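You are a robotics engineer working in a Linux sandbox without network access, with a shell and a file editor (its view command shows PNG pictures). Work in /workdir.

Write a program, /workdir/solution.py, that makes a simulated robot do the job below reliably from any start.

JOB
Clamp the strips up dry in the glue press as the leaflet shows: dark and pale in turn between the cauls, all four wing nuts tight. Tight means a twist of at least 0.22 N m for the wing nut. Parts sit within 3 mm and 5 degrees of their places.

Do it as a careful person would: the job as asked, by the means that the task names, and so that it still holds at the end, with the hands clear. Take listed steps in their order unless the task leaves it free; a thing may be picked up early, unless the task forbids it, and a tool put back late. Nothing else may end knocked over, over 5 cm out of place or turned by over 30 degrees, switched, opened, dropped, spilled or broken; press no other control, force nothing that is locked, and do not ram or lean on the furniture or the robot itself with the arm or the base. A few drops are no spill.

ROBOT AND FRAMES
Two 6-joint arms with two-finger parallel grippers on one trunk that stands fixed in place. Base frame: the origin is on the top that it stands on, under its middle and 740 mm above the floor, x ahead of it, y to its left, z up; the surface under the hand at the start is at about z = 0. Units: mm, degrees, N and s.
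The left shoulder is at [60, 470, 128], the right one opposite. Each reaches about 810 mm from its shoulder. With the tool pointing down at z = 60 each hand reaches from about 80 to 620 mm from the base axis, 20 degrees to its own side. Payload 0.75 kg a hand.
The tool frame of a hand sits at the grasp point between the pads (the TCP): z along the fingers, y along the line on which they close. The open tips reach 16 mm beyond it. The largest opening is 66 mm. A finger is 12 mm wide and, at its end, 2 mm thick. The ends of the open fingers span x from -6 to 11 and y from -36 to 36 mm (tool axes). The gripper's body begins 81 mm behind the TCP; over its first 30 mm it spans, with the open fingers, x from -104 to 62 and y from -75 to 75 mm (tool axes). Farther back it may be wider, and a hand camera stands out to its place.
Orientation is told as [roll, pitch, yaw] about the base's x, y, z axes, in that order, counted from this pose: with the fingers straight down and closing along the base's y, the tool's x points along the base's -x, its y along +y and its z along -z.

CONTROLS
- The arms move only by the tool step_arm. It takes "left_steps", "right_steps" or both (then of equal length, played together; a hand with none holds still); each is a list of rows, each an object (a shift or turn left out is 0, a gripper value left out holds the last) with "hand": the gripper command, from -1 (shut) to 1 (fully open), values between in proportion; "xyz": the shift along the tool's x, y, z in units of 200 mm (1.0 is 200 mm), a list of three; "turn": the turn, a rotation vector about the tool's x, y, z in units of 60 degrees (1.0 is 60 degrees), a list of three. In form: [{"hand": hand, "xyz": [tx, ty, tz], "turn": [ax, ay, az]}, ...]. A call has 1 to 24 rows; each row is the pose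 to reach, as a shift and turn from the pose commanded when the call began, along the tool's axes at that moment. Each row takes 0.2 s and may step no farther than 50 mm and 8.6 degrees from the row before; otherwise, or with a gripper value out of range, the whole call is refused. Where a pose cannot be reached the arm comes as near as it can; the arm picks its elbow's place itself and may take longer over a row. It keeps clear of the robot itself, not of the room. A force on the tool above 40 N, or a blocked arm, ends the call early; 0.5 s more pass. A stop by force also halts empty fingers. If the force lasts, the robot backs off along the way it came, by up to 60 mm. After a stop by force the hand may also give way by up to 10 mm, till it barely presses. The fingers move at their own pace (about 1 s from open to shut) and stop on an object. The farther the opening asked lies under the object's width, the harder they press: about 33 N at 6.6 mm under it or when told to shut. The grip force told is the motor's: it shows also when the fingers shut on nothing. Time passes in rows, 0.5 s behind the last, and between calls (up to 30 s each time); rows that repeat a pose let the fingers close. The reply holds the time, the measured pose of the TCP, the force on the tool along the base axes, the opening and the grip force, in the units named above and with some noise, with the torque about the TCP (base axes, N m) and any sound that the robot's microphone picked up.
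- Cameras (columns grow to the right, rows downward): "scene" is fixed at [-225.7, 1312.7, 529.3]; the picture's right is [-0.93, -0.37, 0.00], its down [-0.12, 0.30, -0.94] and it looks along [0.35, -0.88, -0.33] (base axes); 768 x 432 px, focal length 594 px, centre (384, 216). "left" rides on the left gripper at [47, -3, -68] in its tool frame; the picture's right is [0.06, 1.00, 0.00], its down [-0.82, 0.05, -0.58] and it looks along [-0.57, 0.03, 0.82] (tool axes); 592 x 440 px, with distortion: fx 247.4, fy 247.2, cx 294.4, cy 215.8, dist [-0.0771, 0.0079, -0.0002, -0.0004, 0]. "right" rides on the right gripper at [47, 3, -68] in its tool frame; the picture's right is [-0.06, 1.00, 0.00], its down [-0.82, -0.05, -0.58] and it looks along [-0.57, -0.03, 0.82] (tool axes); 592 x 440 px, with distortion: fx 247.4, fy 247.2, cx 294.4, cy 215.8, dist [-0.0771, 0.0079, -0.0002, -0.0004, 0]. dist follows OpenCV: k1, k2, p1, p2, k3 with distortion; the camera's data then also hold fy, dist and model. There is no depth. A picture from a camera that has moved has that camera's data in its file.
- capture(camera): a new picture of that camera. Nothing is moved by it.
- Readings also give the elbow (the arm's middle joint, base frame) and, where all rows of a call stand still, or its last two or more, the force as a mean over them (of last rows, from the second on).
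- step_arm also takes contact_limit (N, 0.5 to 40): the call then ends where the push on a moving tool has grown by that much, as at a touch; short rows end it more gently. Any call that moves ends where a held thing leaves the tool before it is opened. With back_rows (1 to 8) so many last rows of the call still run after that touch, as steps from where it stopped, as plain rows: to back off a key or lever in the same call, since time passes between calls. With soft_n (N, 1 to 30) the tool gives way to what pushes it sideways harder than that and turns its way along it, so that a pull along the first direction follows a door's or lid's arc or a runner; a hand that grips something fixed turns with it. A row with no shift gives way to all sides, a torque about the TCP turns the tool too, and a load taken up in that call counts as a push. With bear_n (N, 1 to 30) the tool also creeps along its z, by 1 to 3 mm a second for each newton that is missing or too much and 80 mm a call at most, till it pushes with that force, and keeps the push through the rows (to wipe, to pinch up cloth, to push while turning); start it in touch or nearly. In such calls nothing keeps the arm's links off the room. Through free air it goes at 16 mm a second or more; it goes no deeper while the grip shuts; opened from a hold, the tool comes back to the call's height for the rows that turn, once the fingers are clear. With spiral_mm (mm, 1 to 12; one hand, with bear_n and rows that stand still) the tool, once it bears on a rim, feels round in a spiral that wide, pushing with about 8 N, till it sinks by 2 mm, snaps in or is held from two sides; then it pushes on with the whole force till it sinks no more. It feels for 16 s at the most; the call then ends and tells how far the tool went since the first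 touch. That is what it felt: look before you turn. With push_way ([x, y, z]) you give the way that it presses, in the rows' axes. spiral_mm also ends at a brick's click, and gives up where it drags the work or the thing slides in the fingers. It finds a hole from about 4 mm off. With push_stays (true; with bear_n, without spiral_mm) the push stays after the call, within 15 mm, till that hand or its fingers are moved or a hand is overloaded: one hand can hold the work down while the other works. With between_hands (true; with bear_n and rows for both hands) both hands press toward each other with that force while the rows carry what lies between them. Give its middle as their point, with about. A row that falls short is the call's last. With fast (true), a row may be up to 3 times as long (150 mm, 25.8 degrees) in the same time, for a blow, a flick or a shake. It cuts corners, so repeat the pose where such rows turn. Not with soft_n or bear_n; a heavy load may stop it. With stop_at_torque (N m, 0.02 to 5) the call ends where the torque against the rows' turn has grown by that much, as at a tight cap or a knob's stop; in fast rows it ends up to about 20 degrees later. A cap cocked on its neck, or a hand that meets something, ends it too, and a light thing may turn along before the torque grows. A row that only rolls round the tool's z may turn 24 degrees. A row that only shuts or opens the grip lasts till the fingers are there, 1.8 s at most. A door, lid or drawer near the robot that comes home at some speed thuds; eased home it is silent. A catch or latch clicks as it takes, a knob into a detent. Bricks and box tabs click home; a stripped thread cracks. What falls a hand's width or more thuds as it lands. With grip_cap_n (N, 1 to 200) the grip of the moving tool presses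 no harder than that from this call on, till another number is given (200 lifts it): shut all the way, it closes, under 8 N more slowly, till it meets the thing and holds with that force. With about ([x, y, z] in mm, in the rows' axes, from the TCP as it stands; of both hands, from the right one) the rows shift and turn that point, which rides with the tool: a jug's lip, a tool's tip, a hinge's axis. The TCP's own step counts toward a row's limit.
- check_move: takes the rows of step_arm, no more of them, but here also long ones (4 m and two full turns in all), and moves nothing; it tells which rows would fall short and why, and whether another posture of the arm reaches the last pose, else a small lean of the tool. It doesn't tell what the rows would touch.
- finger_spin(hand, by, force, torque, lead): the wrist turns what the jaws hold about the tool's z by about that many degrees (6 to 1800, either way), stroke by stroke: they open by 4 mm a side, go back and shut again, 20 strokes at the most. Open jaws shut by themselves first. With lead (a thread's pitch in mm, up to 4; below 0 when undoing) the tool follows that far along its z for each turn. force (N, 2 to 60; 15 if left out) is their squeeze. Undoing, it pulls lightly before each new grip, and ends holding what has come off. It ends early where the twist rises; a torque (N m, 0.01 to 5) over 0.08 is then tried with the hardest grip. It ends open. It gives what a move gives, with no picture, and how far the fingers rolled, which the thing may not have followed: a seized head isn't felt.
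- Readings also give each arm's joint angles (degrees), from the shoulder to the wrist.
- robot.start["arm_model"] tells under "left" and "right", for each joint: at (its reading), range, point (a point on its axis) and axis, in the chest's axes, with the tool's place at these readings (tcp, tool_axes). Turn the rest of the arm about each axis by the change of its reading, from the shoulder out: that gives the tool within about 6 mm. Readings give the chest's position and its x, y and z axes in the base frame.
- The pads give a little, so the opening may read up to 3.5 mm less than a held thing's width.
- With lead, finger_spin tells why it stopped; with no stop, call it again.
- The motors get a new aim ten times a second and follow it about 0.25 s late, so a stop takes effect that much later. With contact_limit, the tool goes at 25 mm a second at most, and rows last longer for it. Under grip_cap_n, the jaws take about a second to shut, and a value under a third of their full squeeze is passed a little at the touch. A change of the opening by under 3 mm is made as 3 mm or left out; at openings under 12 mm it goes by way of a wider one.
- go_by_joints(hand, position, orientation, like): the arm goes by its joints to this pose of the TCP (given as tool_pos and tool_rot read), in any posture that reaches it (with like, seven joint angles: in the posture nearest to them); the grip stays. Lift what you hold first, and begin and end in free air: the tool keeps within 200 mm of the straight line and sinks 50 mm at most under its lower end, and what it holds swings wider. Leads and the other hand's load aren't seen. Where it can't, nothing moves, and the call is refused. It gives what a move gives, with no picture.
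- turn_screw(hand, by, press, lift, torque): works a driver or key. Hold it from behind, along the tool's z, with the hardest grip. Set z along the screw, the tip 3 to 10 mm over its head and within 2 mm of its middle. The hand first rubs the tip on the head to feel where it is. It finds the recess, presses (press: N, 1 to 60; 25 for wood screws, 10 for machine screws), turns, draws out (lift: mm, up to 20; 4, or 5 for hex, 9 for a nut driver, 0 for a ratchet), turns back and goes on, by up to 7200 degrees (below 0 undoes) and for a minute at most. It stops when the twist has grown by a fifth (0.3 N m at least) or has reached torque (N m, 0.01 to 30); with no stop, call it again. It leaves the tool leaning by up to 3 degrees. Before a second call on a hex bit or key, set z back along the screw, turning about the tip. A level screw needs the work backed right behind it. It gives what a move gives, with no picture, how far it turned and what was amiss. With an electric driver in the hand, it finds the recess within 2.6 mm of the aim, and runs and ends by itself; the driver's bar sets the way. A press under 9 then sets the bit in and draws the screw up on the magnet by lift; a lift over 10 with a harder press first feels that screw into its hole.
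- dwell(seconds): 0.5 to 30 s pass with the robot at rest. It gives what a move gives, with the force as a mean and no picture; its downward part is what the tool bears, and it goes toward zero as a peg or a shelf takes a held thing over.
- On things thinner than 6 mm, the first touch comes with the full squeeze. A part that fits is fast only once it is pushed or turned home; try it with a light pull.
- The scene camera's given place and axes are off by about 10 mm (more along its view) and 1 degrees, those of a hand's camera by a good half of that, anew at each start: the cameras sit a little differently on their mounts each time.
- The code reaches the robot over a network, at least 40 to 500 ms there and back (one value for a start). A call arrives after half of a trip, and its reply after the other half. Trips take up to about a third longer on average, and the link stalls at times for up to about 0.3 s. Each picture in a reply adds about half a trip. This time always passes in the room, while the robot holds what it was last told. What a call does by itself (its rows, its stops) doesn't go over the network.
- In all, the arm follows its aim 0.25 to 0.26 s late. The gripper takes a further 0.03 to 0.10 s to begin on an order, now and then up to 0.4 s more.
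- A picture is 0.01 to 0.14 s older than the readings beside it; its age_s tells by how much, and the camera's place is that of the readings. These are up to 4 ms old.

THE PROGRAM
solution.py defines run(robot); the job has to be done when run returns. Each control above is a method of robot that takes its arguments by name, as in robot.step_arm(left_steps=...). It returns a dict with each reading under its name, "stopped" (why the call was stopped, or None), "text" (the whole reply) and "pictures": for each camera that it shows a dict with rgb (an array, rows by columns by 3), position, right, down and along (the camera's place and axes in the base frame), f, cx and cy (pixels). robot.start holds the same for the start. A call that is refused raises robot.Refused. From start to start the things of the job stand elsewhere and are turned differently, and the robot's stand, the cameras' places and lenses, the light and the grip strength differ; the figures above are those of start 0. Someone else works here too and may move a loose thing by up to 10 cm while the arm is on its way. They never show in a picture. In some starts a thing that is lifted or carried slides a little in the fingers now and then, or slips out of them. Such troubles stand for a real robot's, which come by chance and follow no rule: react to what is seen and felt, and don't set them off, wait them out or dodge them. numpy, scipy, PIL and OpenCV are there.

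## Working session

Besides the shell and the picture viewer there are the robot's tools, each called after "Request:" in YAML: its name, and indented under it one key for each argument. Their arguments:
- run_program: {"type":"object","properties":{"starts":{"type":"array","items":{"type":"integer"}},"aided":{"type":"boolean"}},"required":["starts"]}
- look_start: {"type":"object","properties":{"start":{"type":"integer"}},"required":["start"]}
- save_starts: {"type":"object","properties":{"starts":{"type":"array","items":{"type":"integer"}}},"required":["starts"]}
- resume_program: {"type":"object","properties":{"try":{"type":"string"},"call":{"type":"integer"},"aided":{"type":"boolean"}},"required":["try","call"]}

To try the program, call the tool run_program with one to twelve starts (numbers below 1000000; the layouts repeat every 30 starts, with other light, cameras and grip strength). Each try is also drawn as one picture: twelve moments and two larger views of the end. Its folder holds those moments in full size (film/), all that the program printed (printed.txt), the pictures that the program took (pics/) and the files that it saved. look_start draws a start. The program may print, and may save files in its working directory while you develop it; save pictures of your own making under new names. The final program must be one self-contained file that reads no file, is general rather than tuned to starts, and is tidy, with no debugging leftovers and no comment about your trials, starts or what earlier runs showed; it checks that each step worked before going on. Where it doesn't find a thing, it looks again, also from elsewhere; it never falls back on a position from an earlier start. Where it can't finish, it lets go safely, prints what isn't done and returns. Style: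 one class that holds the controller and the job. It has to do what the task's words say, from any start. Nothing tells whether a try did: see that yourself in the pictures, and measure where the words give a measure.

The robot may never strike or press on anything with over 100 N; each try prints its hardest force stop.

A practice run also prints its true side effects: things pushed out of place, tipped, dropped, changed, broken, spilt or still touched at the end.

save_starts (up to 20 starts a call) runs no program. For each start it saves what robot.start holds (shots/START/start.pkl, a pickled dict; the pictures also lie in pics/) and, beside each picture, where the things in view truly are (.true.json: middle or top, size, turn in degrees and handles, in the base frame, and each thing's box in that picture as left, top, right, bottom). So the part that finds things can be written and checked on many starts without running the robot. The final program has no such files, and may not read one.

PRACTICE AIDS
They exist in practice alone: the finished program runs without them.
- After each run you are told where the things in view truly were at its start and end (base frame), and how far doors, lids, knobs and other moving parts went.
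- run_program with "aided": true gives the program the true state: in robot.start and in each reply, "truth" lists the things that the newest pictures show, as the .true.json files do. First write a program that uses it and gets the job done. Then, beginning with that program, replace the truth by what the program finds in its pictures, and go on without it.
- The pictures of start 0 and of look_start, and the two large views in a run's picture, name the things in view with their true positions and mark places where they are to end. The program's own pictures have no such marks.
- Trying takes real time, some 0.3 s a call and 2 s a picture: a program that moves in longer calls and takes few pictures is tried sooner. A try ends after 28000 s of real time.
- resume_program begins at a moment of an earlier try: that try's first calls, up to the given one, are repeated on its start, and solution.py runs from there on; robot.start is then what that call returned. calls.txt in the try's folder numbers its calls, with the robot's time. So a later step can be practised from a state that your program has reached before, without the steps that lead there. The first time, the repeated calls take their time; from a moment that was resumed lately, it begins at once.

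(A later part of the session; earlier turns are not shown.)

```bash
cd /workdir; ls; ls src dev runs; wc -l src/*.py; cat src/p1_geometry.py src/p2_shapes.py
```

```text
dev
job.py
pics
runs
shots
solution.py
src
start0
v
dev:
004_start0_C.pkl
004_start0_C2.pkl
004_start3_C.pkl
004_start3_C2.pkl
__pycache__
boxpose.py
build.py
cal3.py
ed.py
fing.pkl
hooks.py
kin.py
mot.py
off1.py
sheet.py
t1.py
t10.py
t11.py
t12.py
t2.py
t3.py
t4.py
t5.py
t6.py
t7.py
t8.py
t9.py
vis.py

runs:
002_start1
003_start0
004_start0
004_start3
005_start3
006_start3
007_start0
008_start0

src:
p1_geometry.py
p2_shapes.py
p3_state.py
p4_vision.py
p5_motion.py
p6_plan.py
p7_find.py
p8_job.py
  187 src/p1_geometry.py
  187 src/p2_shapes.py
  168 src/p3_state.py
  180 src/p4_vision.py
  112 src/p5_motion.py
  134 src/p6_plan.py
  138 src/p7_find.py
  100 src/p8_job.py
 1206 total
"""Clamp dark and pale strips up dry in the glue press.

The arms read their own place poorly, so the hand cameras do the measuring: the
edges of known shapes are fitted to each picture, and one Kalman filter holds the
errors of both arms and the poses of all parts.  Lengths are in mm, angles in
degrees, poses are 4 x 4 matrices, and a twist is a shift followed by a turn.
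"""
import itertools
import math
from types import SimpleNamespace

import cv2
import numpy as np
from scipy.ndimage import gaussian_filter1d
from scipy.spatial import ConvexHull
from scipy.spatial.transform import Rotation

RAD = math.pi / 180
UP = np.array([0.0, 0.0, 1.0])


class Trouble(Exception):
    """A step did not work; the message says which."""


class Record(SimpleNamespace):
    """Plain data that is compared by identity."""

    __eq__, __ne__, __hash__ = object.__eq__, object.__ne__, object.__hash__


# ---------------------------------------------------------------- geometry

def frame(position=(0, 0, 0), turn=(0, 0, 0)):
    pose = np.eye(4)
    pose[:3, :3] = cv2.Rodrigues(np.asarray(turn, float) * RAD)[0]
    pose[:3, 3] = position
    return pose


def turned(x=0, y=0, z=0):
    return frame(turn=(x, y, z))


def shifted(pose, shift):
    pose = pose.copy()
    pose[:3, 3] += shift
    return pose


def twisted(pose, twist, pivot):
    """The pose turned about a point and shifted, all in its parent's frame."""
    return frame(pivot + twist[:3], twist[3:]) @ shifted(pose, -pivot)


def inverse(pose):
    result = np.eye(4)
    result[:3, :3] = pose[:3, :3].T
    result[:3, 3] = -pose[:3, 3] @ pose[:3, :3]
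    return result


def apply(pose, points):
    return np.asarray(points, float) @ pose[:3, :3].T + pose[:3, 3]


def turn_between(start, end):
    return Rotation.from_matrix(end[:3, :3] @ start[:3, :3].T).as_rotvec(degrees=True)


def blend(start, end, share):
    twist = np.r_[end[:3, 3] - start[:3, 3], turn_between(start, end)]
    return twisted(start, share * twist, start[:3, 3])


def size(vector):
    return float(np.linalg.norm(vector))


def unit(vector):
    return np.asarray(vector, float) / size(vector)


def heading(vector):
    return math.atan2(vector[1], vector[0]) / RAD


def lean(pose):
    """How far the z axis of a pose is from the vertical."""
    return math.acos(min(1.0, abs(pose[2, 2]))) / RAD


def lever(axes, origin, centre):
    """Matrix that restates a twist about origin, along axes, as one about centre."""
    matrix = np.zeros((6, 6))
    matrix[:3, :3] = matrix[3:, 3:] = axes
    matrix[:3, 3:] = np.cross(axes.T, centre - origin).T * RAD
    return matrix


def project(view, points):
    """Pixels of base-frame points; those out of the lens's field go far outside."""
    local = apply(inverse(view.camera), points)
    depth = np.maximum(local[..., 2], 1.0)
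    x, y = np.clip(local[..., 0] / depth, -3, 3), np.clip(local[..., 1] / depth, -3, 3)
    r = x * x + y * y
    k1, k2, p1, p2, k3 = view.distortion
    gain = 1 + r * (k1 + r * (k2 + r * k3))
    u = x * gain + 2 * p1 * x * y + p2 * (r + 2 * x * x)
    v = y * gain + 2 * p2 * x * y + p1 * (r + 2 * y * y)
    pixels = np.stack([u, v], -1) * view.focal + view.centre
    pixels[local[..., 2] < 10] = -1e3
    return pixels


def in_picture(view, pixels, border=5):
    return ((pixels > border) & (pixels < np.array(view.rgb.shape[1::-1]) - 1 - border)).all(-1)


def sample(image, pixels):
    pixels = pixels.astype(np.float32)
    return cv2.remap(image, pixels[..., 0], pixels[..., 1], cv2.INTER_LINEAR,
                     borderMode=cv2.BORDER_REPLICATE)


# -------------------------------------------------------------------- arms

UPPER_ARM, FOREARM, HAND_LENGTH = (60.0, 0.0, 300.0), 300.0, 200.0
REACH = 603.0
JOINT_LOW = np.array([-120, -100, 12, -120, 12, -170])
JOINT_HIGH = np.array([120, 67, 170, 120, 122, 170])
TOOL_DOWN = turned(y=180)
FLANGE = frame((HAND_LENGTH, 0, 0), (0, 90, 0))
PINCH = np.array([4.0, 0.0, 12.0])
FINGERTIP = 15.5
OPEN = 66.0


def joint_frames(side, q):
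    """Frames of the six joints and of the tool, seen from the shoulder."""
    links = [turned(z=-side * q[0]), turned(y=q[1]), frame(UPPER_ARM, (0, q[2] - 90, 0)),
             frame((FOREARM, 0, 0), (-side * q[3], 0, 0)), turned(y=q[4]),
             turned(x=-side * q[5]), FLANGE]
    return list(itertools.accumulate(links, np.matmul))


def joint_twists(side, frames, centre):
    """Twist about centre that one degree of each joint gives, one to a column."""
    axes = np.array([sign * pose[:3, axis] for pose, axis, sign in
                     zip(frames, (2, 1, 1, 0, 1, 0), (-side, 1, 1, -side, 1, -side))])
    origins = np.array([pose[:3, 3] for pose in frames[:6]])
    return np.hstack([np.cross(axes, centre - origins) * RAD, axes]).T


def joint_angles(side, tool):
    """Elbow-up joint angles for a tool pose seen from the shoulder, and the stretch."""
    x, y, z = tool[:3, 3] - HAND_LENGTH * tool[:3, 2]
    upper, crank = size(UPPER_ARM), math.atan2(UPPER_ARM[0], UPPER_ARM[2])
    stretch = math.sqrt(x * x + y * y + z * z)
    bend = math.acos(max(-1, min(1, (stretch ** 2 - upper ** 2 - FOREARM ** 2) / (2 * upper * FOREARM))))
    swing = math.atan2(y, x)
    shoulder = (math.atan2(math.hypot(x, y), z) - crank
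                - math.atan2(FOREARM * math.sin(bend), upper + FOREARM * math.cos(bend)))
    forearm = turned(z=swing / RAD) @ turned(y=(shoulder + bend + crank) / RAD - 90)
    wrist = forearm[:3, :3].T @ tool[:3, :3] @ FLANGE[:3, :3].T
    q = [-side * swing, shoulder, bend + crank, -side * math.atan2(wrist[1, 0], -wrist[2, 0]),
         math.acos(max(-1, min(1, wrist[0, 0]))), -side * math.atan2(wrist[0, 1], wrist[0, 2])]
    return np.array(q) / RAD, stretch


def joint_lag(side, q):
    """How far each joint sags under the arm's weight, and how far friction holds it back."""
    frames = joint_frames(side, q)
    masses = ((frames[2][:3, 3], 0.8), (frames[3][:3, 3], 0.5), (apply(frames[6], (-15, 0, -110)), 0.9))
    torque = np.zeros(6)
    for (point, mass), carried_by in zip(masses, (2, 3, 6)):
        torque[:carried_by] -= joint_twists(side, frames, point)[2, :carried_by] / RAD * mass * 9.81e-3
    sag = torque * (0, 0.11, 0.2, 0.5, 0.6, 0)
    friction = np.abs(torque) * (0, 0.07, 0.1, 0, 0.1, 0) + (0.2, 0.06, 0.08, 0.13, 0.08, 0.3)
    return sag, friction


def hand_pose(position, facing=0, tilt=0):
    """Tool pose with the camera looking toward facing and the fingers tilted that way."""
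    return frame(position, (0, 0, facing)) @ turned(y=-tilt) @ TOOL_DOWN


# ------------------------------------------------------------------ shapes
# An edge is a row of samples: point, tangent, the way to its darker side, weight.

def line(start, end, darker=(0, 0, 0), weight=1.0):
    start, end = np.array(start, float), np.array(end, float)
    length, tangent = size(end - start), unit(end - start)
    trim = min(1.5, length / 4)
    along = np.linspace(trim, length - trim, int(length) + 1)[:, None]
    return np.hstack([start + along * tangent, np.tile(np.r_[tangent, darker, weight], (len(along), 1))])


def ring(centre, radius, darker=0, weight=1.0):
    """A level circle; darker is 1 for its outside, -1 for its inside, 0 if unknown."""
    angles = np.linspace(0, 2 * math.pi, int(radius * 8), endpoint=False)
    out = np.c_[np.cos(angles), np.sin(angles), 0 * angles]
    return np.c_[centre + radius * out, np.cross(UP, out), darker * out, np.full(len(out), weight)]


def outline(length, width, z):
    a, b = length / 2, width / 2
    return ([line((-a, s * b, z), (a, s * b, z), (0, s, 0)) for s in (1, -1)]
            + [line((s * a, -b, z), (s * a, b, z), (s, 0, 0), max(1, a / b / 2)) for s in (1, -1)])


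def box(xs, ys, zs):
    return np.array(list(itertools.product(xs, ys, zs)), float)


def post(x, y, radius, zs):
    return np.array([(x + radius * math.cos(a), y + radius * math.sin(a), z)
                     for a in np.arange(12) * math.pi / 6 for z in zs])


def make_shape(solids, edges=(), rounds=(), spacing=5.0):
    """Convex solids given by their corners, sharp edges, and upright cylinders (x, y, r, z0, z1)."""
    hulls, cloud = [ConvexHull(corners) for corners in solids], []
    for hull in hulls:
        for a, b, c in hull.points[hull.simplices]:
            steps = np.linspace(0, 1, int(max(size(b - a), size(c - a), size(c - b)) / spacing) + 2)
            s, t = (grid.reshape(-1, 1) for grid in np.meshgrid(steps, steps))
            cloud.append((a + s * (b - a) + t * (c - a))[(s + t)[:, 0] < 1.001])
    cloud, corners = np.vstack(cloud), np.vstack(solids)
    cloud = cloud[np.unique(np.round(cloud / (0.7 * spacing)), axis=0, return_index=True)[1]]
    centre = (corners.min(0) + corners.max(0)) / 2
    return Record(planes=[np.unique(np.round(hull.equations, 4), axis=0) for hull in hulls],
                  bounds=[(hull.min_bound, hull.max_bound) for hull in hulls],
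                  corners=corners, cloud=np.vstack([cloud, corners]), centre=centre,
                  radius=np.linalg.norm(corners - centre, axis=1).max(),
                  edges=np.vstack([np.zeros((0, 10)), *edges]), rounds=rounds)


def plank_shape(length, width, thickness, hole_at, hole):
    half = thickness / 2
    holes = [ring((s * hole_at, 0, half), hole, -1, 3) for s in (1, -1)]
    shape = make_shape([box((-length / 2, length / 2), (-width / 2, width / 2), (-half, half))],
                       outline(length, width, half) + holes)
    shape.width, shape.thickness = width, thickness
    shape.keys = np.array([(hole_at, 0, -half), (-hole_at, 0, -half)])
    return shape


def nut_shape():
    wing = [(8, 11), (14.5, 22.5), (19.5, 23), (23, 19.5), (23, 11.5), (12, 3), (9, 2.5)]
    solids = [post(0, 0, 9, (0, 11))]
    edges = [ring((0, 0, z), radius, darker) for z in (0, 11) for radius, darker in ((9, 0), (4, -1))]
    for s in (1, -1):
        solids.append(np.array([(s * r, y, z) for r, z in wing for y in (2, -2)]))
        edges += [line((s * a[0], y, a[1]), (s * b[0], y, b[1])) for y in (2, -2) for a, b in zip(wing, wing[1:])]
    shape = make_shape(solids, edges, [(0, 0, 9, 0, 11)], 3.0)
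    shape.keys = np.zeros((1, 3))
    return shape


def pin_shape():
    ends = np.vstack([post(0, 0, 3.4, (-51, 51)), post(0, 0, 5, (-45, 45))])
    shape = make_shape([ends], [ring((0, 0, z), 3.5, weight=3) for z in (-51, 51)], [(0, 0, 5, -44, 44)], 3.0)
    shape.keys = np.array([(0, 0, -51.0)])
    return shape


def washer_shape():
    shape = make_shape([post(0, 0, 14, (-1.5, 1.5))],
                       [ring((0, 0, 1.5), 14, 1), ring((0, 0, 1.5), 4.3, -1, 2)], spacing=3.0)
    shape.keys = np.array([(0, 0, -1.5)])
    return shape


def finger_shape():
    """The finger on the tool's +y side, with the face of its tip at y = 0."""
    tip, knuckle = box((-1.3, 8.5), (0, 1.8), [FINGERTIP]), box((-22.2, 20.2), (5.7, 26.2), [-42])
    return make_shape([np.vstack([tip, knuckle]), np.vstack([knuckle, box((-33, 33), (2, 28), (-58, -84))])])


PRESS_TOP, STUD_TOP, RACK_TOP, HOLE_DEPTH = 28.0, 141.5, 18.0, 20.0
STUDS = [(x, y) for y in (64, -64) for x in (-42, 42)]
PIN_HOLES = [(0, 88), (0, -88)]
RACK_ROW = (93, 31, -31, -93)

PRESS = make_shape(
    [box((-62, 62), (-125, 125), (0, PRESS_TOP))] + [post(x, y, 4, (PRESS_TOP, STUD_TOP)) for x, y in STUDS],
    outline(124, 250, PRESS_TOP) + [ring((x, y, PRESS_TOP), 5.5, -1, 3) for x, y in PIN_HOLES]
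    + [ring((x, y, PRESS_TOP), 4, -1, 3) for x in (48, -48) for y in (110, -110)],
    [(x, y, 4, PRESS_TOP + 3, STUD_TOP - 2) for x, y in STUDS])
RACK = make_shape([box((-50, 50), (-160, 160), (0, RACK_TOP)), box((-33, -23), (-112, 112), (RACK_TOP, 26))],
                  outline(100, 320, RACK_TOP))
LEAFLET = make_shape([np.vstack([box((58, 230), (-230, 230), [0]), box((195, 230), (-230, 230), [270])])],
                     spacing=8.0)
MAST = make_shape([post(0, 0, 60, (0, 60)), np.vstack([post(0, 0, 35, [60]), post(-100, 0, 35, [500])])],
                  spacing=10.0)
ARM_FOOT = make_shape([post(0, 0, 115, (0, 22)), post(0, 0, 75, (22, 170))], spacing=10.0)
PALM = make_shape([box((-41, 26), (-78, 78), (-120, -82)), box((-24, 24), (-52, 52), (-84, -66)),
                   box((-38, 38), (-38, 38), (-235, -120)), box((-124, -40), (-23, 23), (-148, -94)),
                   box((43, 61), (-11, 11), (-88, -66))], spacing=10.0)
FINGER = finger_shape()
STRIP, CAUL = plank_shape(210, 44, 10, 88, 5.5), plank_shape(210, 44, 12, 88, 5.5)
BATTEN = plank_shape(116, 28, 16, 42, 5)
PIN, WASHER, NUT = pin_shape(), washer_shape(), nut_shape()


def finger_outline(width):
    """The edges of both fingers that stand out against a bright wall, in the tool frame."""
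    edges = []
    for s in (1, -1):
        for start, end, darker in (((-3.31, 0.41, 10), (-19.68, 5.01, -35), (0, 1, 0)),
                                   ((9.65, 4.1, 10), (14.74, 14.74, -15), (0, -1, -1))):
            ends = (np.array([start, end]) + (0, width / 2, 0)) * (1, s, 1)
            edges.append(line(*ends, unit(darker) * (1, s, 1)))
    return Record(planes=[], edges=np.vstack(edges), rounds=(), centre=np.zeros(3), radius=60.0)


def hand_parts(width):
    """The hand's solids as (pose in the tool frame, shape)."""
    finger = frame((0, width / 2, 0))
    return [(finger, FINGER), (np.diag([1, -1, 1, 1]) @ finger, FINGER), (np.eye(4), PALM)]


def limbs(rounds, eye):
    """The outlines that upright cylinders show to an eye."""
    edges = []
    for x, y, radius, low, high in rounds:
        distance = size(eye[:2] - (x, y))
        for s in (1, -1) if distance > 1.5 * radius else ():
            angle = heading(eye[:2] - (x, y)) * RAD + s * math.acos(radius / distance)
            at = (x + radius * math.cos(angle), y + radius * math.sin(angle))
            edges.append(line((*at, low), (*at, high)))
    return edges


def crossing(planes, eye, points, grow):
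    """Where sight lines (0 at the eye, 1 at the point) enter and leave a solid; inf if they miss."""
    slope = (points - eye) @ planes[:, :3].T
    at = (grow - planes[:, :3] @ eye - planes[:, 3]) / np.where(np.abs(slope) < 1e-9, 1e-9, slope)
    enter, leave = np.where(slope < 0, at, -1e9).max(1), np.where(slope >= 0, at, 1e9).min(1)
    hit = (enter < leave) & (leave > 0)
    return np.where(hit, enter, np.inf), np.where(hit, leave, np.inf)


def visible(eye, points, bodies):
    """Which points are neither hidden by a body nor seen close past its outline."""
    seen = np.ones(len(points), bool)
    lengths = np.linalg.norm(points - eye, axis=1)
    for pose, shape in bodies:
        offset = apply(pose, shape.centre) - eye
        along = np.clip((points - eye) @ offset / lengths, 0, lengths)
        near = np.flatnonzero(seen & (offset @ offset - along * (2 * (points - eye) @ offset / lengths - along)
                                      < (shape.radius + 2) ** 2))
        local_eye, local = apply(inverse(pose), eye), apply(inverse(pose), points[near])
        for planes in shape.planes if len(near) else ():
            seen[near] &= (((1 - crossing(planes, local_eye, local, -0.3)[0]) * lengths[near] < 0.5)
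                           & (crossing(planes, local_eye, local, 1.5)[1] > 1))
    return seen


def gap_to(cloud, parts, most=30.0):
    """The least distance from a cloud of points to solids given as (pose, shape)."""
    gap = most
    for pose, shape in parts:
        offsets = cloud - apply(pose, shape.centre)
        local = apply(inverse(pose), cloud[np.einsum("ij,ij->i", offsets, offsets) < (shape.radius + most) ** 2])
        for planes, (low, high) in zip(shape.planes, shape.bounds):
            margin = max(gap, 0)
            near = local[((local > low - margin) & (local < high + margin)).all(1)]
            if len(near):
                gap = min(gap, (near @ planes[:, :3].T + planes[:, 3]).max(1).min())
    return gap
```

```bash
cd /workdir; cat src/p3_state.py src/p4_vision.py
```

```text
# --------------------------------------------------------------------- job
# Spreads are standard deviations of a twist.

SLACK = np.array([0.4, 0.4, 0.4, 0.08, 0.08, 0.08])
GRAIN = np.array([0.06, 0.06, 0.06, 0.03, 0.03, 0.03])
SEEN, SURE = 0.45, 0.62
HOVER = 45.0
PLANKS = {"green caul": (CAUL, 2), "dark strip": (STRIP, 3), "pale strip": (STRIP, 3), "cross batten": (BATTEN, 2)}
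LAYERS = ["green caul"] + ["dark strip", "pale strip"] * 3 + ["green caul"]


def flat(shift, turn):
    """Spread of a thing that lies on a known level."""
    return np.array([shift, shift, 0.1, 0.03, 0.03, turn])


def make_grip(point, facing, tilt, width, opening, cost=0.0, play=0.0, about=np.eye(4)):
    """A tool pose in a thing's frame that pinches point; it may be raised by play to clear the table."""
    tool = about @ hand_pose((0, 0, 0), facing, tilt)
    return Record(tool=shifted(tool, point - apply(tool, PINCH)), width=width, opening=opening, play=play,
                  cost=cost)


def make_goal(pose, rise, spare=0.0, cost=0.0):
    return Record(pose=pose, rise=rise, spare=spare, cost=cost)


def plank_grips(shape):
    return [make_grip((along, 0, low - shape.thickness / 2), facing, tilt, shape.width, shape.width + spare,
                      (tilt / 25) ** 2 + abs(along) / 15 + (11 - spare) / 4 + (low - 4) / 3, 6)
            for facing in (0, 180) for tilt in range(-30, 41, 5) for along in (0, -18, 18) for spare in (11, 6)
            for low in ((4, 12) if shape.thickness > 14 else (4,))]


def pin_grips():
    return [make_grip((0, 0, end * 31), facing, tilt, 10, 26, (tilt / 30) ** 2, 3.5, turned(x=90 - 90 * end))
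            for end in (1, -1) for facing in range(0, 360, 15) for tilt in (0, 10, 20, 30, 40, 50)]


def washer_grips():
    return [make_grip((0, 0, 0), facing, tilt, 28, 38, (tilt / 25) ** 2, 4.5)
            for facing in range(0, 360, 10) for tilt in range(0, 36, 5)]


class GluePress:
    """Controls both arms and does the job."""

    def __init__(self, robot):
        self.robot = robot
        self.random = np.random.default_rng(0)
        self.cov = np.zeros((0, 0))
        self.blocks, self.things, self.views = [], [], []
        self.press = self.rack = None
        self.arms = [self.new_arm("left", 1), self.new_arm("right", -1)]

    # ------------------------------------------------------------ estimate

    def new_block(self, pose, spread, **more):
        """Six more unknowns for the filter: a pose in its parent's frame."""
        block = Record(slot=slice(len(self.cov), len(self.cov) + 6), **more)
        self.cov = np.pad(self.cov, (0, 6))
        self.blocks.append(block)
        self.assume(block, pose, spread)
        return block

    def assume(self, block, pose, spread, pivot=(0, 0, 0)):
        """Start a block afresh; its twists turn about the pivot, given in its own frame."""
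        block.pose, block.pivot = pose, np.array(pivot, float)
        self.cov[block.slot] = self.cov[:, block.slot] = 0
        self.doubt(block, spread)

    def doubt(self, block, spread):
        self.cov[block.slot, block.slot] += np.diag(np.square(spread))

    def new_thing(self, name, shape, pose, spread):
        thing = self.new_block(pose, spread, name=name, shape=shape, holder=None, placed=False)
        self.things.append(thing)
        return thing

    def new_arm(self, name, side):
        start = self.robot.start
        read = self.read_tool(start, name)
        arm = Record(name=name, side=side, shoulder=frame((60, side * 470, 128)), offset=np.zeros(6),
                     width=start[name + "_width"], asked=OPEN, at_work=True, wall=590.0,
                     way=np.ones(6), trim=np.zeros((2, 6)),
                     told_mount=inverse(read) @ self.read_camera(start["pictures"][name]))
        arm.q = self.read_joints(arm, read)
        arm.joints = self.new_block(None, np.zeros(6))
        arm.base, arm.mount = self.new_block(arm.shoulder, GRAIN), self.new_block(arm.told_mount, GRAIN)
        arm.slack = self.new_block(np.eye(4), SLACK)
        self.doubt_arm(arm)
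        # The hand starts out commanded level, and sags below that.
        arm.command = self.read_joints(arm, hand_pose(read[:3, 3] + 7.8 * UP, start[name + "_tool_rot"][2]))
        return arm

    def doubt_arm(self, arm):
        self.assume(arm.joints, None, (1.5, 1.5, 1.5, 3, 3, 3))
        self.assume(arm.base, arm.base.pose, (5, 5, 4, 0.4, 0.4, 0))
        self.assume(arm.mount, arm.mount.pose, (5, 5, 7, 0.5, 0.5, 0.5))

    @staticmethod
    def read_tool(reply, name):
        roll, pitch, yaw = reply[name + "_tool_rot"]
        return frame(reply[name + "_tool_pos"], (0, 0, yaw)) @ turned(y=pitch) @ turned(x=roll) @ TOOL_DOWN

    @staticmethod
    def read_camera(picture):
        axes = np.array([picture["right"], picture["down"], picture["along"]], float).T
        return frame(picture["position"], Rotation.from_matrix(axes).as_rotvec(degrees=True))

    @staticmethod
    def read_joints(arm, read):
        return joint_angles(arm.side, inverse(arm.shoulder) @ read)[0]

    def note_joints(self, arm, q):
        """Take new joint readings; what the arm model leaves unexplained fades with the way gone."""
        keep = math.exp(-np.abs(q - arm.q).max() / 15)
        arm.q, arm.slack.pose = q, blend(np.eye(4), arm.slack.pose, keep)
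        self.cov[arm.slack.slot] *= keep
        self.cov[:, arm.slack.slot] *= keep
        self.doubt(arm.slack, SLACK * math.sqrt(1 - keep ** 2))

    def tool(self, arm, q=None):
        """Where the tool truly is at these joint readings."""
        q = arm.q if q is None else q
        return arm.base.pose @ joint_frames(arm.side, q + arm.offset)[-1] @ arm.slack.pose

    def where(self, thing):
        return self.tool(thing.holder) @ thing.pose if thing.holder else thing.pose

    def held(self, arm):
        return next((thing for thing in self.things if thing.holder is arm), None)

    def influence(self, block, arm, centre):
        """How the filter's unknowns twist a block (riding on an arm, or not) about centre."""
        matrix, parent = np.zeros((6, len(self.cov))), np.eye(4)
        if arm:
            frames = [arm.base.pose @ pose for pose in joint_frames(arm.side, arm.q + arm.offset)]
            parent = frames[-1] @ arm.slack.pose
            matrix[:, arm.joints.slot] = joint_twists(arm.side, frames, centre)
            matrix[:, arm.base.slot] = lever(np.eye(3), arm.base.pose[:3, 3], centre)
            matrix[:, arm.slack.slot] = lever(frames[-1][:3, :3], parent[:3, 3], centre)
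        if block.slot:
            matrix[:, block.slot] = lever(parent[:3, :3], apply(parent @ block.pose, block.pivot), centre)
        return matrix

    def measure(self, view, thing, least=SEEN):
        """Fit a thing to the arm's present view and, if it matches, learn from that."""
        arm, pose = view.arm, self.where(thing)
        view.camera = self.tool(arm) @ arm.mount.pose
        pivot = apply(pose, thing.pivot)
        effect = self.influence(thing, thing.holder, pivot) - self.influence(arm.mount, arm, pivot)
        before = effect @ self.cov @ effect.T + np.diag(GRAIN ** 2)
        fit = self.fit([view], thing, pose, pivot, before)
        if fit.match < least:
            return None
        gain = np.linalg.solve(before, effect @ self.cov).T
        change = gain @ fit.twist
        self.cov -= gain @ (before - fit.cov) @ gain.T
        self.cov = (self.cov + self.cov.T) / 2
        for block in self.blocks:
            if block.pose is not None:
                block.pose = twisted(block.pose, change[block.slot], apply(block.pose, block.pivot))
        for each in self.arms:
            each.offset = each.offset + change[each.joints.slot]
        view.camera = self.tool(arm) @ arm.mount.pose
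        return fit

    # -------------------------------------------------------------- vision

    def snap(self, arm):
        picture = self.robot.capture(camera=arm.name)["pictures"][arm.name]
        self.note_joints(arm, self.read_joints(arm, self.read_camera(picture) @ inverse(arm.told_mount)))
        other = self.other(arm)
        return Record(arm=arm, q=arm.q, width=arm.width, rgb=np.asarray(picture["rgb"])[..., :3].astype(np.uint8),
                      focal=np.array([picture["f"], picture.get("fy", picture["f"])]),
                      centre=np.array([picture["cx"], picture["cy"]]), distortion=picture.get("dist", [0] * 5),
                      camera=self.tool(arm) @ arm.mount.pose,
                      other_hand=[(self.tool(other) @ pose, shape) for pose, shape in hand_parts(other.width)])

    def look(self, arm):
        """Take a picture, and place the camera by the press and the rack."""
        view = self.snap(arm)
        for fixture in (self.press, self.rack):
            self.measure(view, fixture)
        return view

    def in_the_way(self, view, but=None):
        """Everything known that can hide something in a view."""
        tool = view.camera @ inverse(view.arm.mount.pose)
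        return ([(tool @ pose, shape) for pose, shape in hand_parts(view.width)[:2]] + view.other_hand
                + [(self.where(thing), thing.shape) for thing in self.things if thing is not but])

    def marks(self, view, thing, pose, pivot, spacing=3.0):
        """Evenly spaced points on the edges that a thing at this pose would show in a view."""
        eye = view.camera[:3, 3]
        edges = np.vstack([thing.shape.edges, *limbs(thing.shape.rounds, apply(inverse(pose), eye))])
        pixels = project(view, apply(pose, edges[:, :3]))
        way = np.minimum(np.linalg.norm(np.diff(pixels, axis=0, prepend=0), axis=1), spacing).cumsum()
        keep = np.unique(way // spacing, return_index=True)[1]
        keep = keep[in_picture(view, pixels[keep])]
        own = [(pose, thing.shape)] if thing.slot is None else self.in_the_way(view, thing) + [(pose, thing.shape)]
        keep = keep[visible(eye, apply(pose, edges[keep, :3]), own)]
        edges, pixels, points = edges[keep], pixels[keep], apply(pose, edges[keep, :3])
        slopes = np.stack([project(view, points + 0.01 * axis) - pixels for axis in np.eye(3)], -1) / 0.01
        tangents, darker = (np.einsum("nij,nj->ni", slopes, edges[:, k:k + 3] @ pose[:3, :3].T) for k in (3, 6))
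        normals = tangents[:, ::-1] * (-1, 1) / (np.linalg.norm(tangents, axis=1, keepdims=True) + 1e-9)
        polarity = np.sign((normals * darker).sum(1))
        if thing.slot and (thing.holder or thing.placed):
            polarity = polarity * (edges[:, 9] > 2.5)
        pull = np.einsum("ni,nij->nj", normals, slopes)
        return Record(view=view, points=points, pixels=pixels, normals=normals, polarity=polarity,
                      weights=edges[:, 9], jacobian=np.c_[pull, np.cross(points - pivot, pull) * RAD])

    @staticmethod
    def probe(marks, reach):
        """The four strongest edges across each mark: their offsets in pixels, and strengths."""
        steps = np.arange(-reach - 3, reach + 3.01, 0.5)
        across = marks.pixels[:, None] + steps[:, None] * marks.normals[:, None]
        along = (marks.normals[:, ::-1] * (-1, 1))[:, None]
        light = cv2.LUT(marks.view.rgb, (np.arange(256, dtype=np.float32) / 255) ** 2.2)
        profile = sum(sample(light, across + k * along) for k in (-1, 0, 1)) / 3
        slope = 2 * gaussian_filter1d(profile, 1.6, axis=1, order=1)
        steep = np.sqrt((slope ** 2).mean(2))
        before, middle, after = steep[:, :-2], steep[:, 1:-1], steep[:, 2:]
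        peaks = ((middle > before) & (middle >= after) & (np.abs(steps[1:-1]) <= reach)
                 & (slope.mean(2)[:, 1:-1] * marks.polarity[:, None] <= 0.2 * middle))
        contrast = peaks * middle * 116 / (profile[:, 1:-1].mean(2) + 0.005) ** 0.545
        offsets = steps[1:-1] + np.clip((before - after) / 4 / np.minimum(before - 2 * middle + after, -1e-6), -0.3, 0.3)
        best = np.argsort(-contrast, 1)[:, :4]
        return np.take_along_axis(offsets, best, 1), np.clip((np.take_along_axis(contrast, best, 1) - 1.5) / 6, 0, 1)

    def edge_map(self, view, blur):
        """Blurred edge directions of a view, with and without their sense; the fingers are left out."""
        smooth = cv2.GaussianBlur(view.rgb.astype(np.float32), (0, 0), 1.0)
        gx, gy = cv2.Sobel(smooth, -1, 1, 0, scale=1 / 8), cv2.Sobel(smooth, -1, 0, 1, scale=1 / 8)
        power = (gx * gx + gy * gy).mean(2, keepdims=True) + 9
        field = np.dstack([gx.mean(2), gy.mean(2), (gx * gx - gy * gy).mean(2), 2 * (gx * gy).mean(2)])
        field[..., :2] *= np.sqrt(power - 8.99)
        return cv2.GaussianBlur(field / power, (0, 0), blur) * math.hypot(1, blur / 1.5)

    def hunt(self, all_marks, pivot, cov, doubt):
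        """Random search, within a covariance, for the twist that lays the marks on edges."""
        values, vectors = np.linalg.eigh(cov)
        root, best = vectors * np.sqrt(np.maximum(values, 0)), np.zeros(6)
        for scale, count in ((1.2, 2000), (0.4, 700), (0.12, 500)):
            draws = np.vstack([best, best + scale * self.random.standard_normal((count, 6))])
            twists = draws @ root.T
            turns = Rotation.from_rotvec(twists[:, 3:], degrees=True).as_matrix()
            score, total = 0, 0
            for marks in all_marks:
                points = (marks.points - pivot) @ turns.transpose(0, 2, 1) + (pivot + twists[:, :3])[:, None]
                pixels = project(marks.view, points)
                field = sample(self.edge_map(marks.view, max(0.7, doubt * scale / 6)), pixels)
                (nx, ny), signed = marks.normals.T, marks.polarity != 0
                wanted = np.c_[-marks.normals * marks.polarity[:, None], nx * nx - ny * ny, 2 * nx * ny]
                wanted *= (marks.weights * np.where(signed, 0.5, 1))[:, None]
                score = score + np.einsum("dnk,nk,dn->d", field, wanted, in_picture(marks.view, pixels))
                total += marks.weights.sum()
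            best = draws[np.argmax(score / total - 0.004 * (draws ** 2).sum(1))]
        return root @ best

    def fit(self, views, thing, pose, pivot, cov):
        """The twist about pivot that lays a thing's edges on those in the views, and how well it does."""
        def marks_at(twist, spacing=3.0):
            found = (self.marks(view, thing, twisted(pose, twist, pivot), pivot + twist[:3], spacing) for view in views)
            found = [marks for marks in found if len(marks.points)]
            return found if sum(len(marks.points) for marks in found) * spacing >= 30 else []

        fit = Record(twist=np.zeros(6), cov=cov, match=0.0, count=0, pose=pose)
        all_marks = marks_at(fit.twist)
        if not all_marks:
            return fit
        jacobian = np.vstack([marks.jacobian for marks in all_marks])
        doubt = math.sqrt(np.percentile(((jacobian @ cov) * jacobian).sum(1), 80))
        if doubt > 2.5:
            fit.twist = self.hunt(marks_at(fit.twist, 3.0 + len(jacobian) / 60) or all_marks, pivot, cov, doubt)
        for reach, widths in ((6, (2.5, 2.5, 1.5, 1.5)), (3, (1.0, 1.0, 0.7, 0.7, 0.7))):
            all_marks, start = marks_at(fit.twist), fit.twist
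            if not all_marks:
                return fit
            jacobian = np.vstack([marks.jacobian for marks in all_marks])
            offsets, strengths = map(np.vstack, zip(*(self.probe(marks, reach) for marks in all_marks)))
            for width in widths:
                misses = (jacobian @ (fit.twist - start))[:, None] - offsets
                shares = strengths * np.exp(-0.5 * (misses / width) ** 2)
                found = shares.sum(1)
                matches = found / (found + 0.15) * strengths.max(1)
                weights = matches / width ** 2 / (1 + len(found) / 100)
                information = (jacobian.T * weights) @ jacobian
                push = jacobian.T @ (weights * (shares * misses).sum(1) / (found + 1e-9))
                fit.cov = cov @ np.linalg.inv(np.eye(6) + information @ cov)
                fit.twist = fit.cov @ (information @ fit.twist - push)
        fit.match = float(np.average(matches, weights=np.concatenate([marks.weights for marks in all_marks])))
        fit.count, fit.pose = len(matches), twisted(pose, fit.twist, pivot)
        return fit

    def scan(self, views, shape, level, centre, span, yaws, count, least=0.12, step=2.5):
        """Likely poses of a flat shape whose edges lie at a level, best first, from a map seen from above."""
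        edges = shape.edges[::max(1, len(shape.edges) // 120)]
        rim = int(np.linalg.norm(edges[:, :2], axis=1).max() / step) + 2
        xs, ys = (centre[k] + step * np.arange(-int(span[k] / step) - rim, int(span[k] / step) + rim + 1) for k in (0, 1))
        grid = np.stack(np.broadcast_arrays(xs[:, None], ys, level), -1)
        field, cover = np.zeros((len(xs), len(ys), 2), np.float32), 0.2
        for view in views:
            pixels, coarse = project(view, grid), grid[::3, ::3]
            seen = visible(view.camera[:3, 3], coarse.reshape(-1, 3), self.in_the_way(view))
            seen = cv2.resize(seen.reshape(coarse.shape[:2]).astype(np.uint8), grid.shape[1::-1])
            seen = cv2.erode(seen * in_picture(view, pixels), np.ones((5, 5)))
            weight = seen * ((view.camera[2, 3] - level) / np.linalg.norm(grid - view.camera[:3, 3], axis=2)) ** 2
            grey = cv2.GaussianBlur(sample(view.rgb.astype(np.float32).mean(2), pixels), (0, 0), 1.0)
            slope = np.dstack([cv2.Sobel(grey, -1, 0, 1, scale=1 / 8), cv2.Sobel(grey, -1, 1, 0, scale=1 / 8)])
            field += slope * (weight / (np.linalg.norm(slope, axis=2) + 3))[..., None]
            cover = cover + weight
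        field = cv2.split((field / cover[..., None]).astype(np.float32))
        scores = []
        for yaw in yaws:
            kernel, turn = np.zeros((2, 2 * rim + 1, 2 * rim + 1), np.float32), turned(z=yaw)
            cells = np.round(apply(turn, edges[:, :3])[:, :2] / step).astype(int) + rim
            for k in (0, 1):
                np.add.at(kernel[k], tuple(cells.T), -apply(turn, edges[:, 6:9])[:, k] * edges[:, 9] / edges[:, 9].sum())
            scores.append(sum(cv2.filter2D(field[k], -1, kernel[k]) for k in (0, 1))[rim:-rim, rim:-rim])
        score, best_yaw, poses = np.max(scores, 0), np.argmax(scores, 0), []
        while len(poses) < count and score.max() > least:
            i, j = np.unravel_index(score.argmax(), score.shape)
            poses.append(frame((xs[i + rim], ys[j + rim], level - shape.edges[0, 2]), (0, 0, yaws[best_yaw[i, j]])))
            cv2.circle(score, (int(j), int(i)), int(14 / step), 0, -1)
        return poses

    def confirm(self, views, thing, pose, spread):
        """Refine a likely pose in the views that show it best."""
        shown = [len(self.marks(view, thing, pose, pose[:3, 3]).points) for view in views]
        best = [views[k] for k in np.argsort(shown)[::-1][:3]]
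        fit = self.fit(best, thing, pose, pose[:3, 3], np.diag(np.square(spread)))
        fit.views = best
        return fit

    def colour(self, views, thing, pose):
        """The median colour of a plank's upper face."""
        high = thing.shape.corners.max(0)
        points = apply(pose, box(np.linspace(-0.6, 0.6, 13) * high[0], np.linspace(-0.6, 0.6, 5) * high[1], high[2:]))
        colours = []
        for view in views:
            pixels = project(view, points)
            seen = in_picture(view, pixels) & visible(view.camera[:3, 3], points, self.in_the_way(view, thing))
            colours += list(sample(view.rgb, pixels[None])[0][seen])
        return np.median(colours, 0) if len(colours) > 5 else None
```

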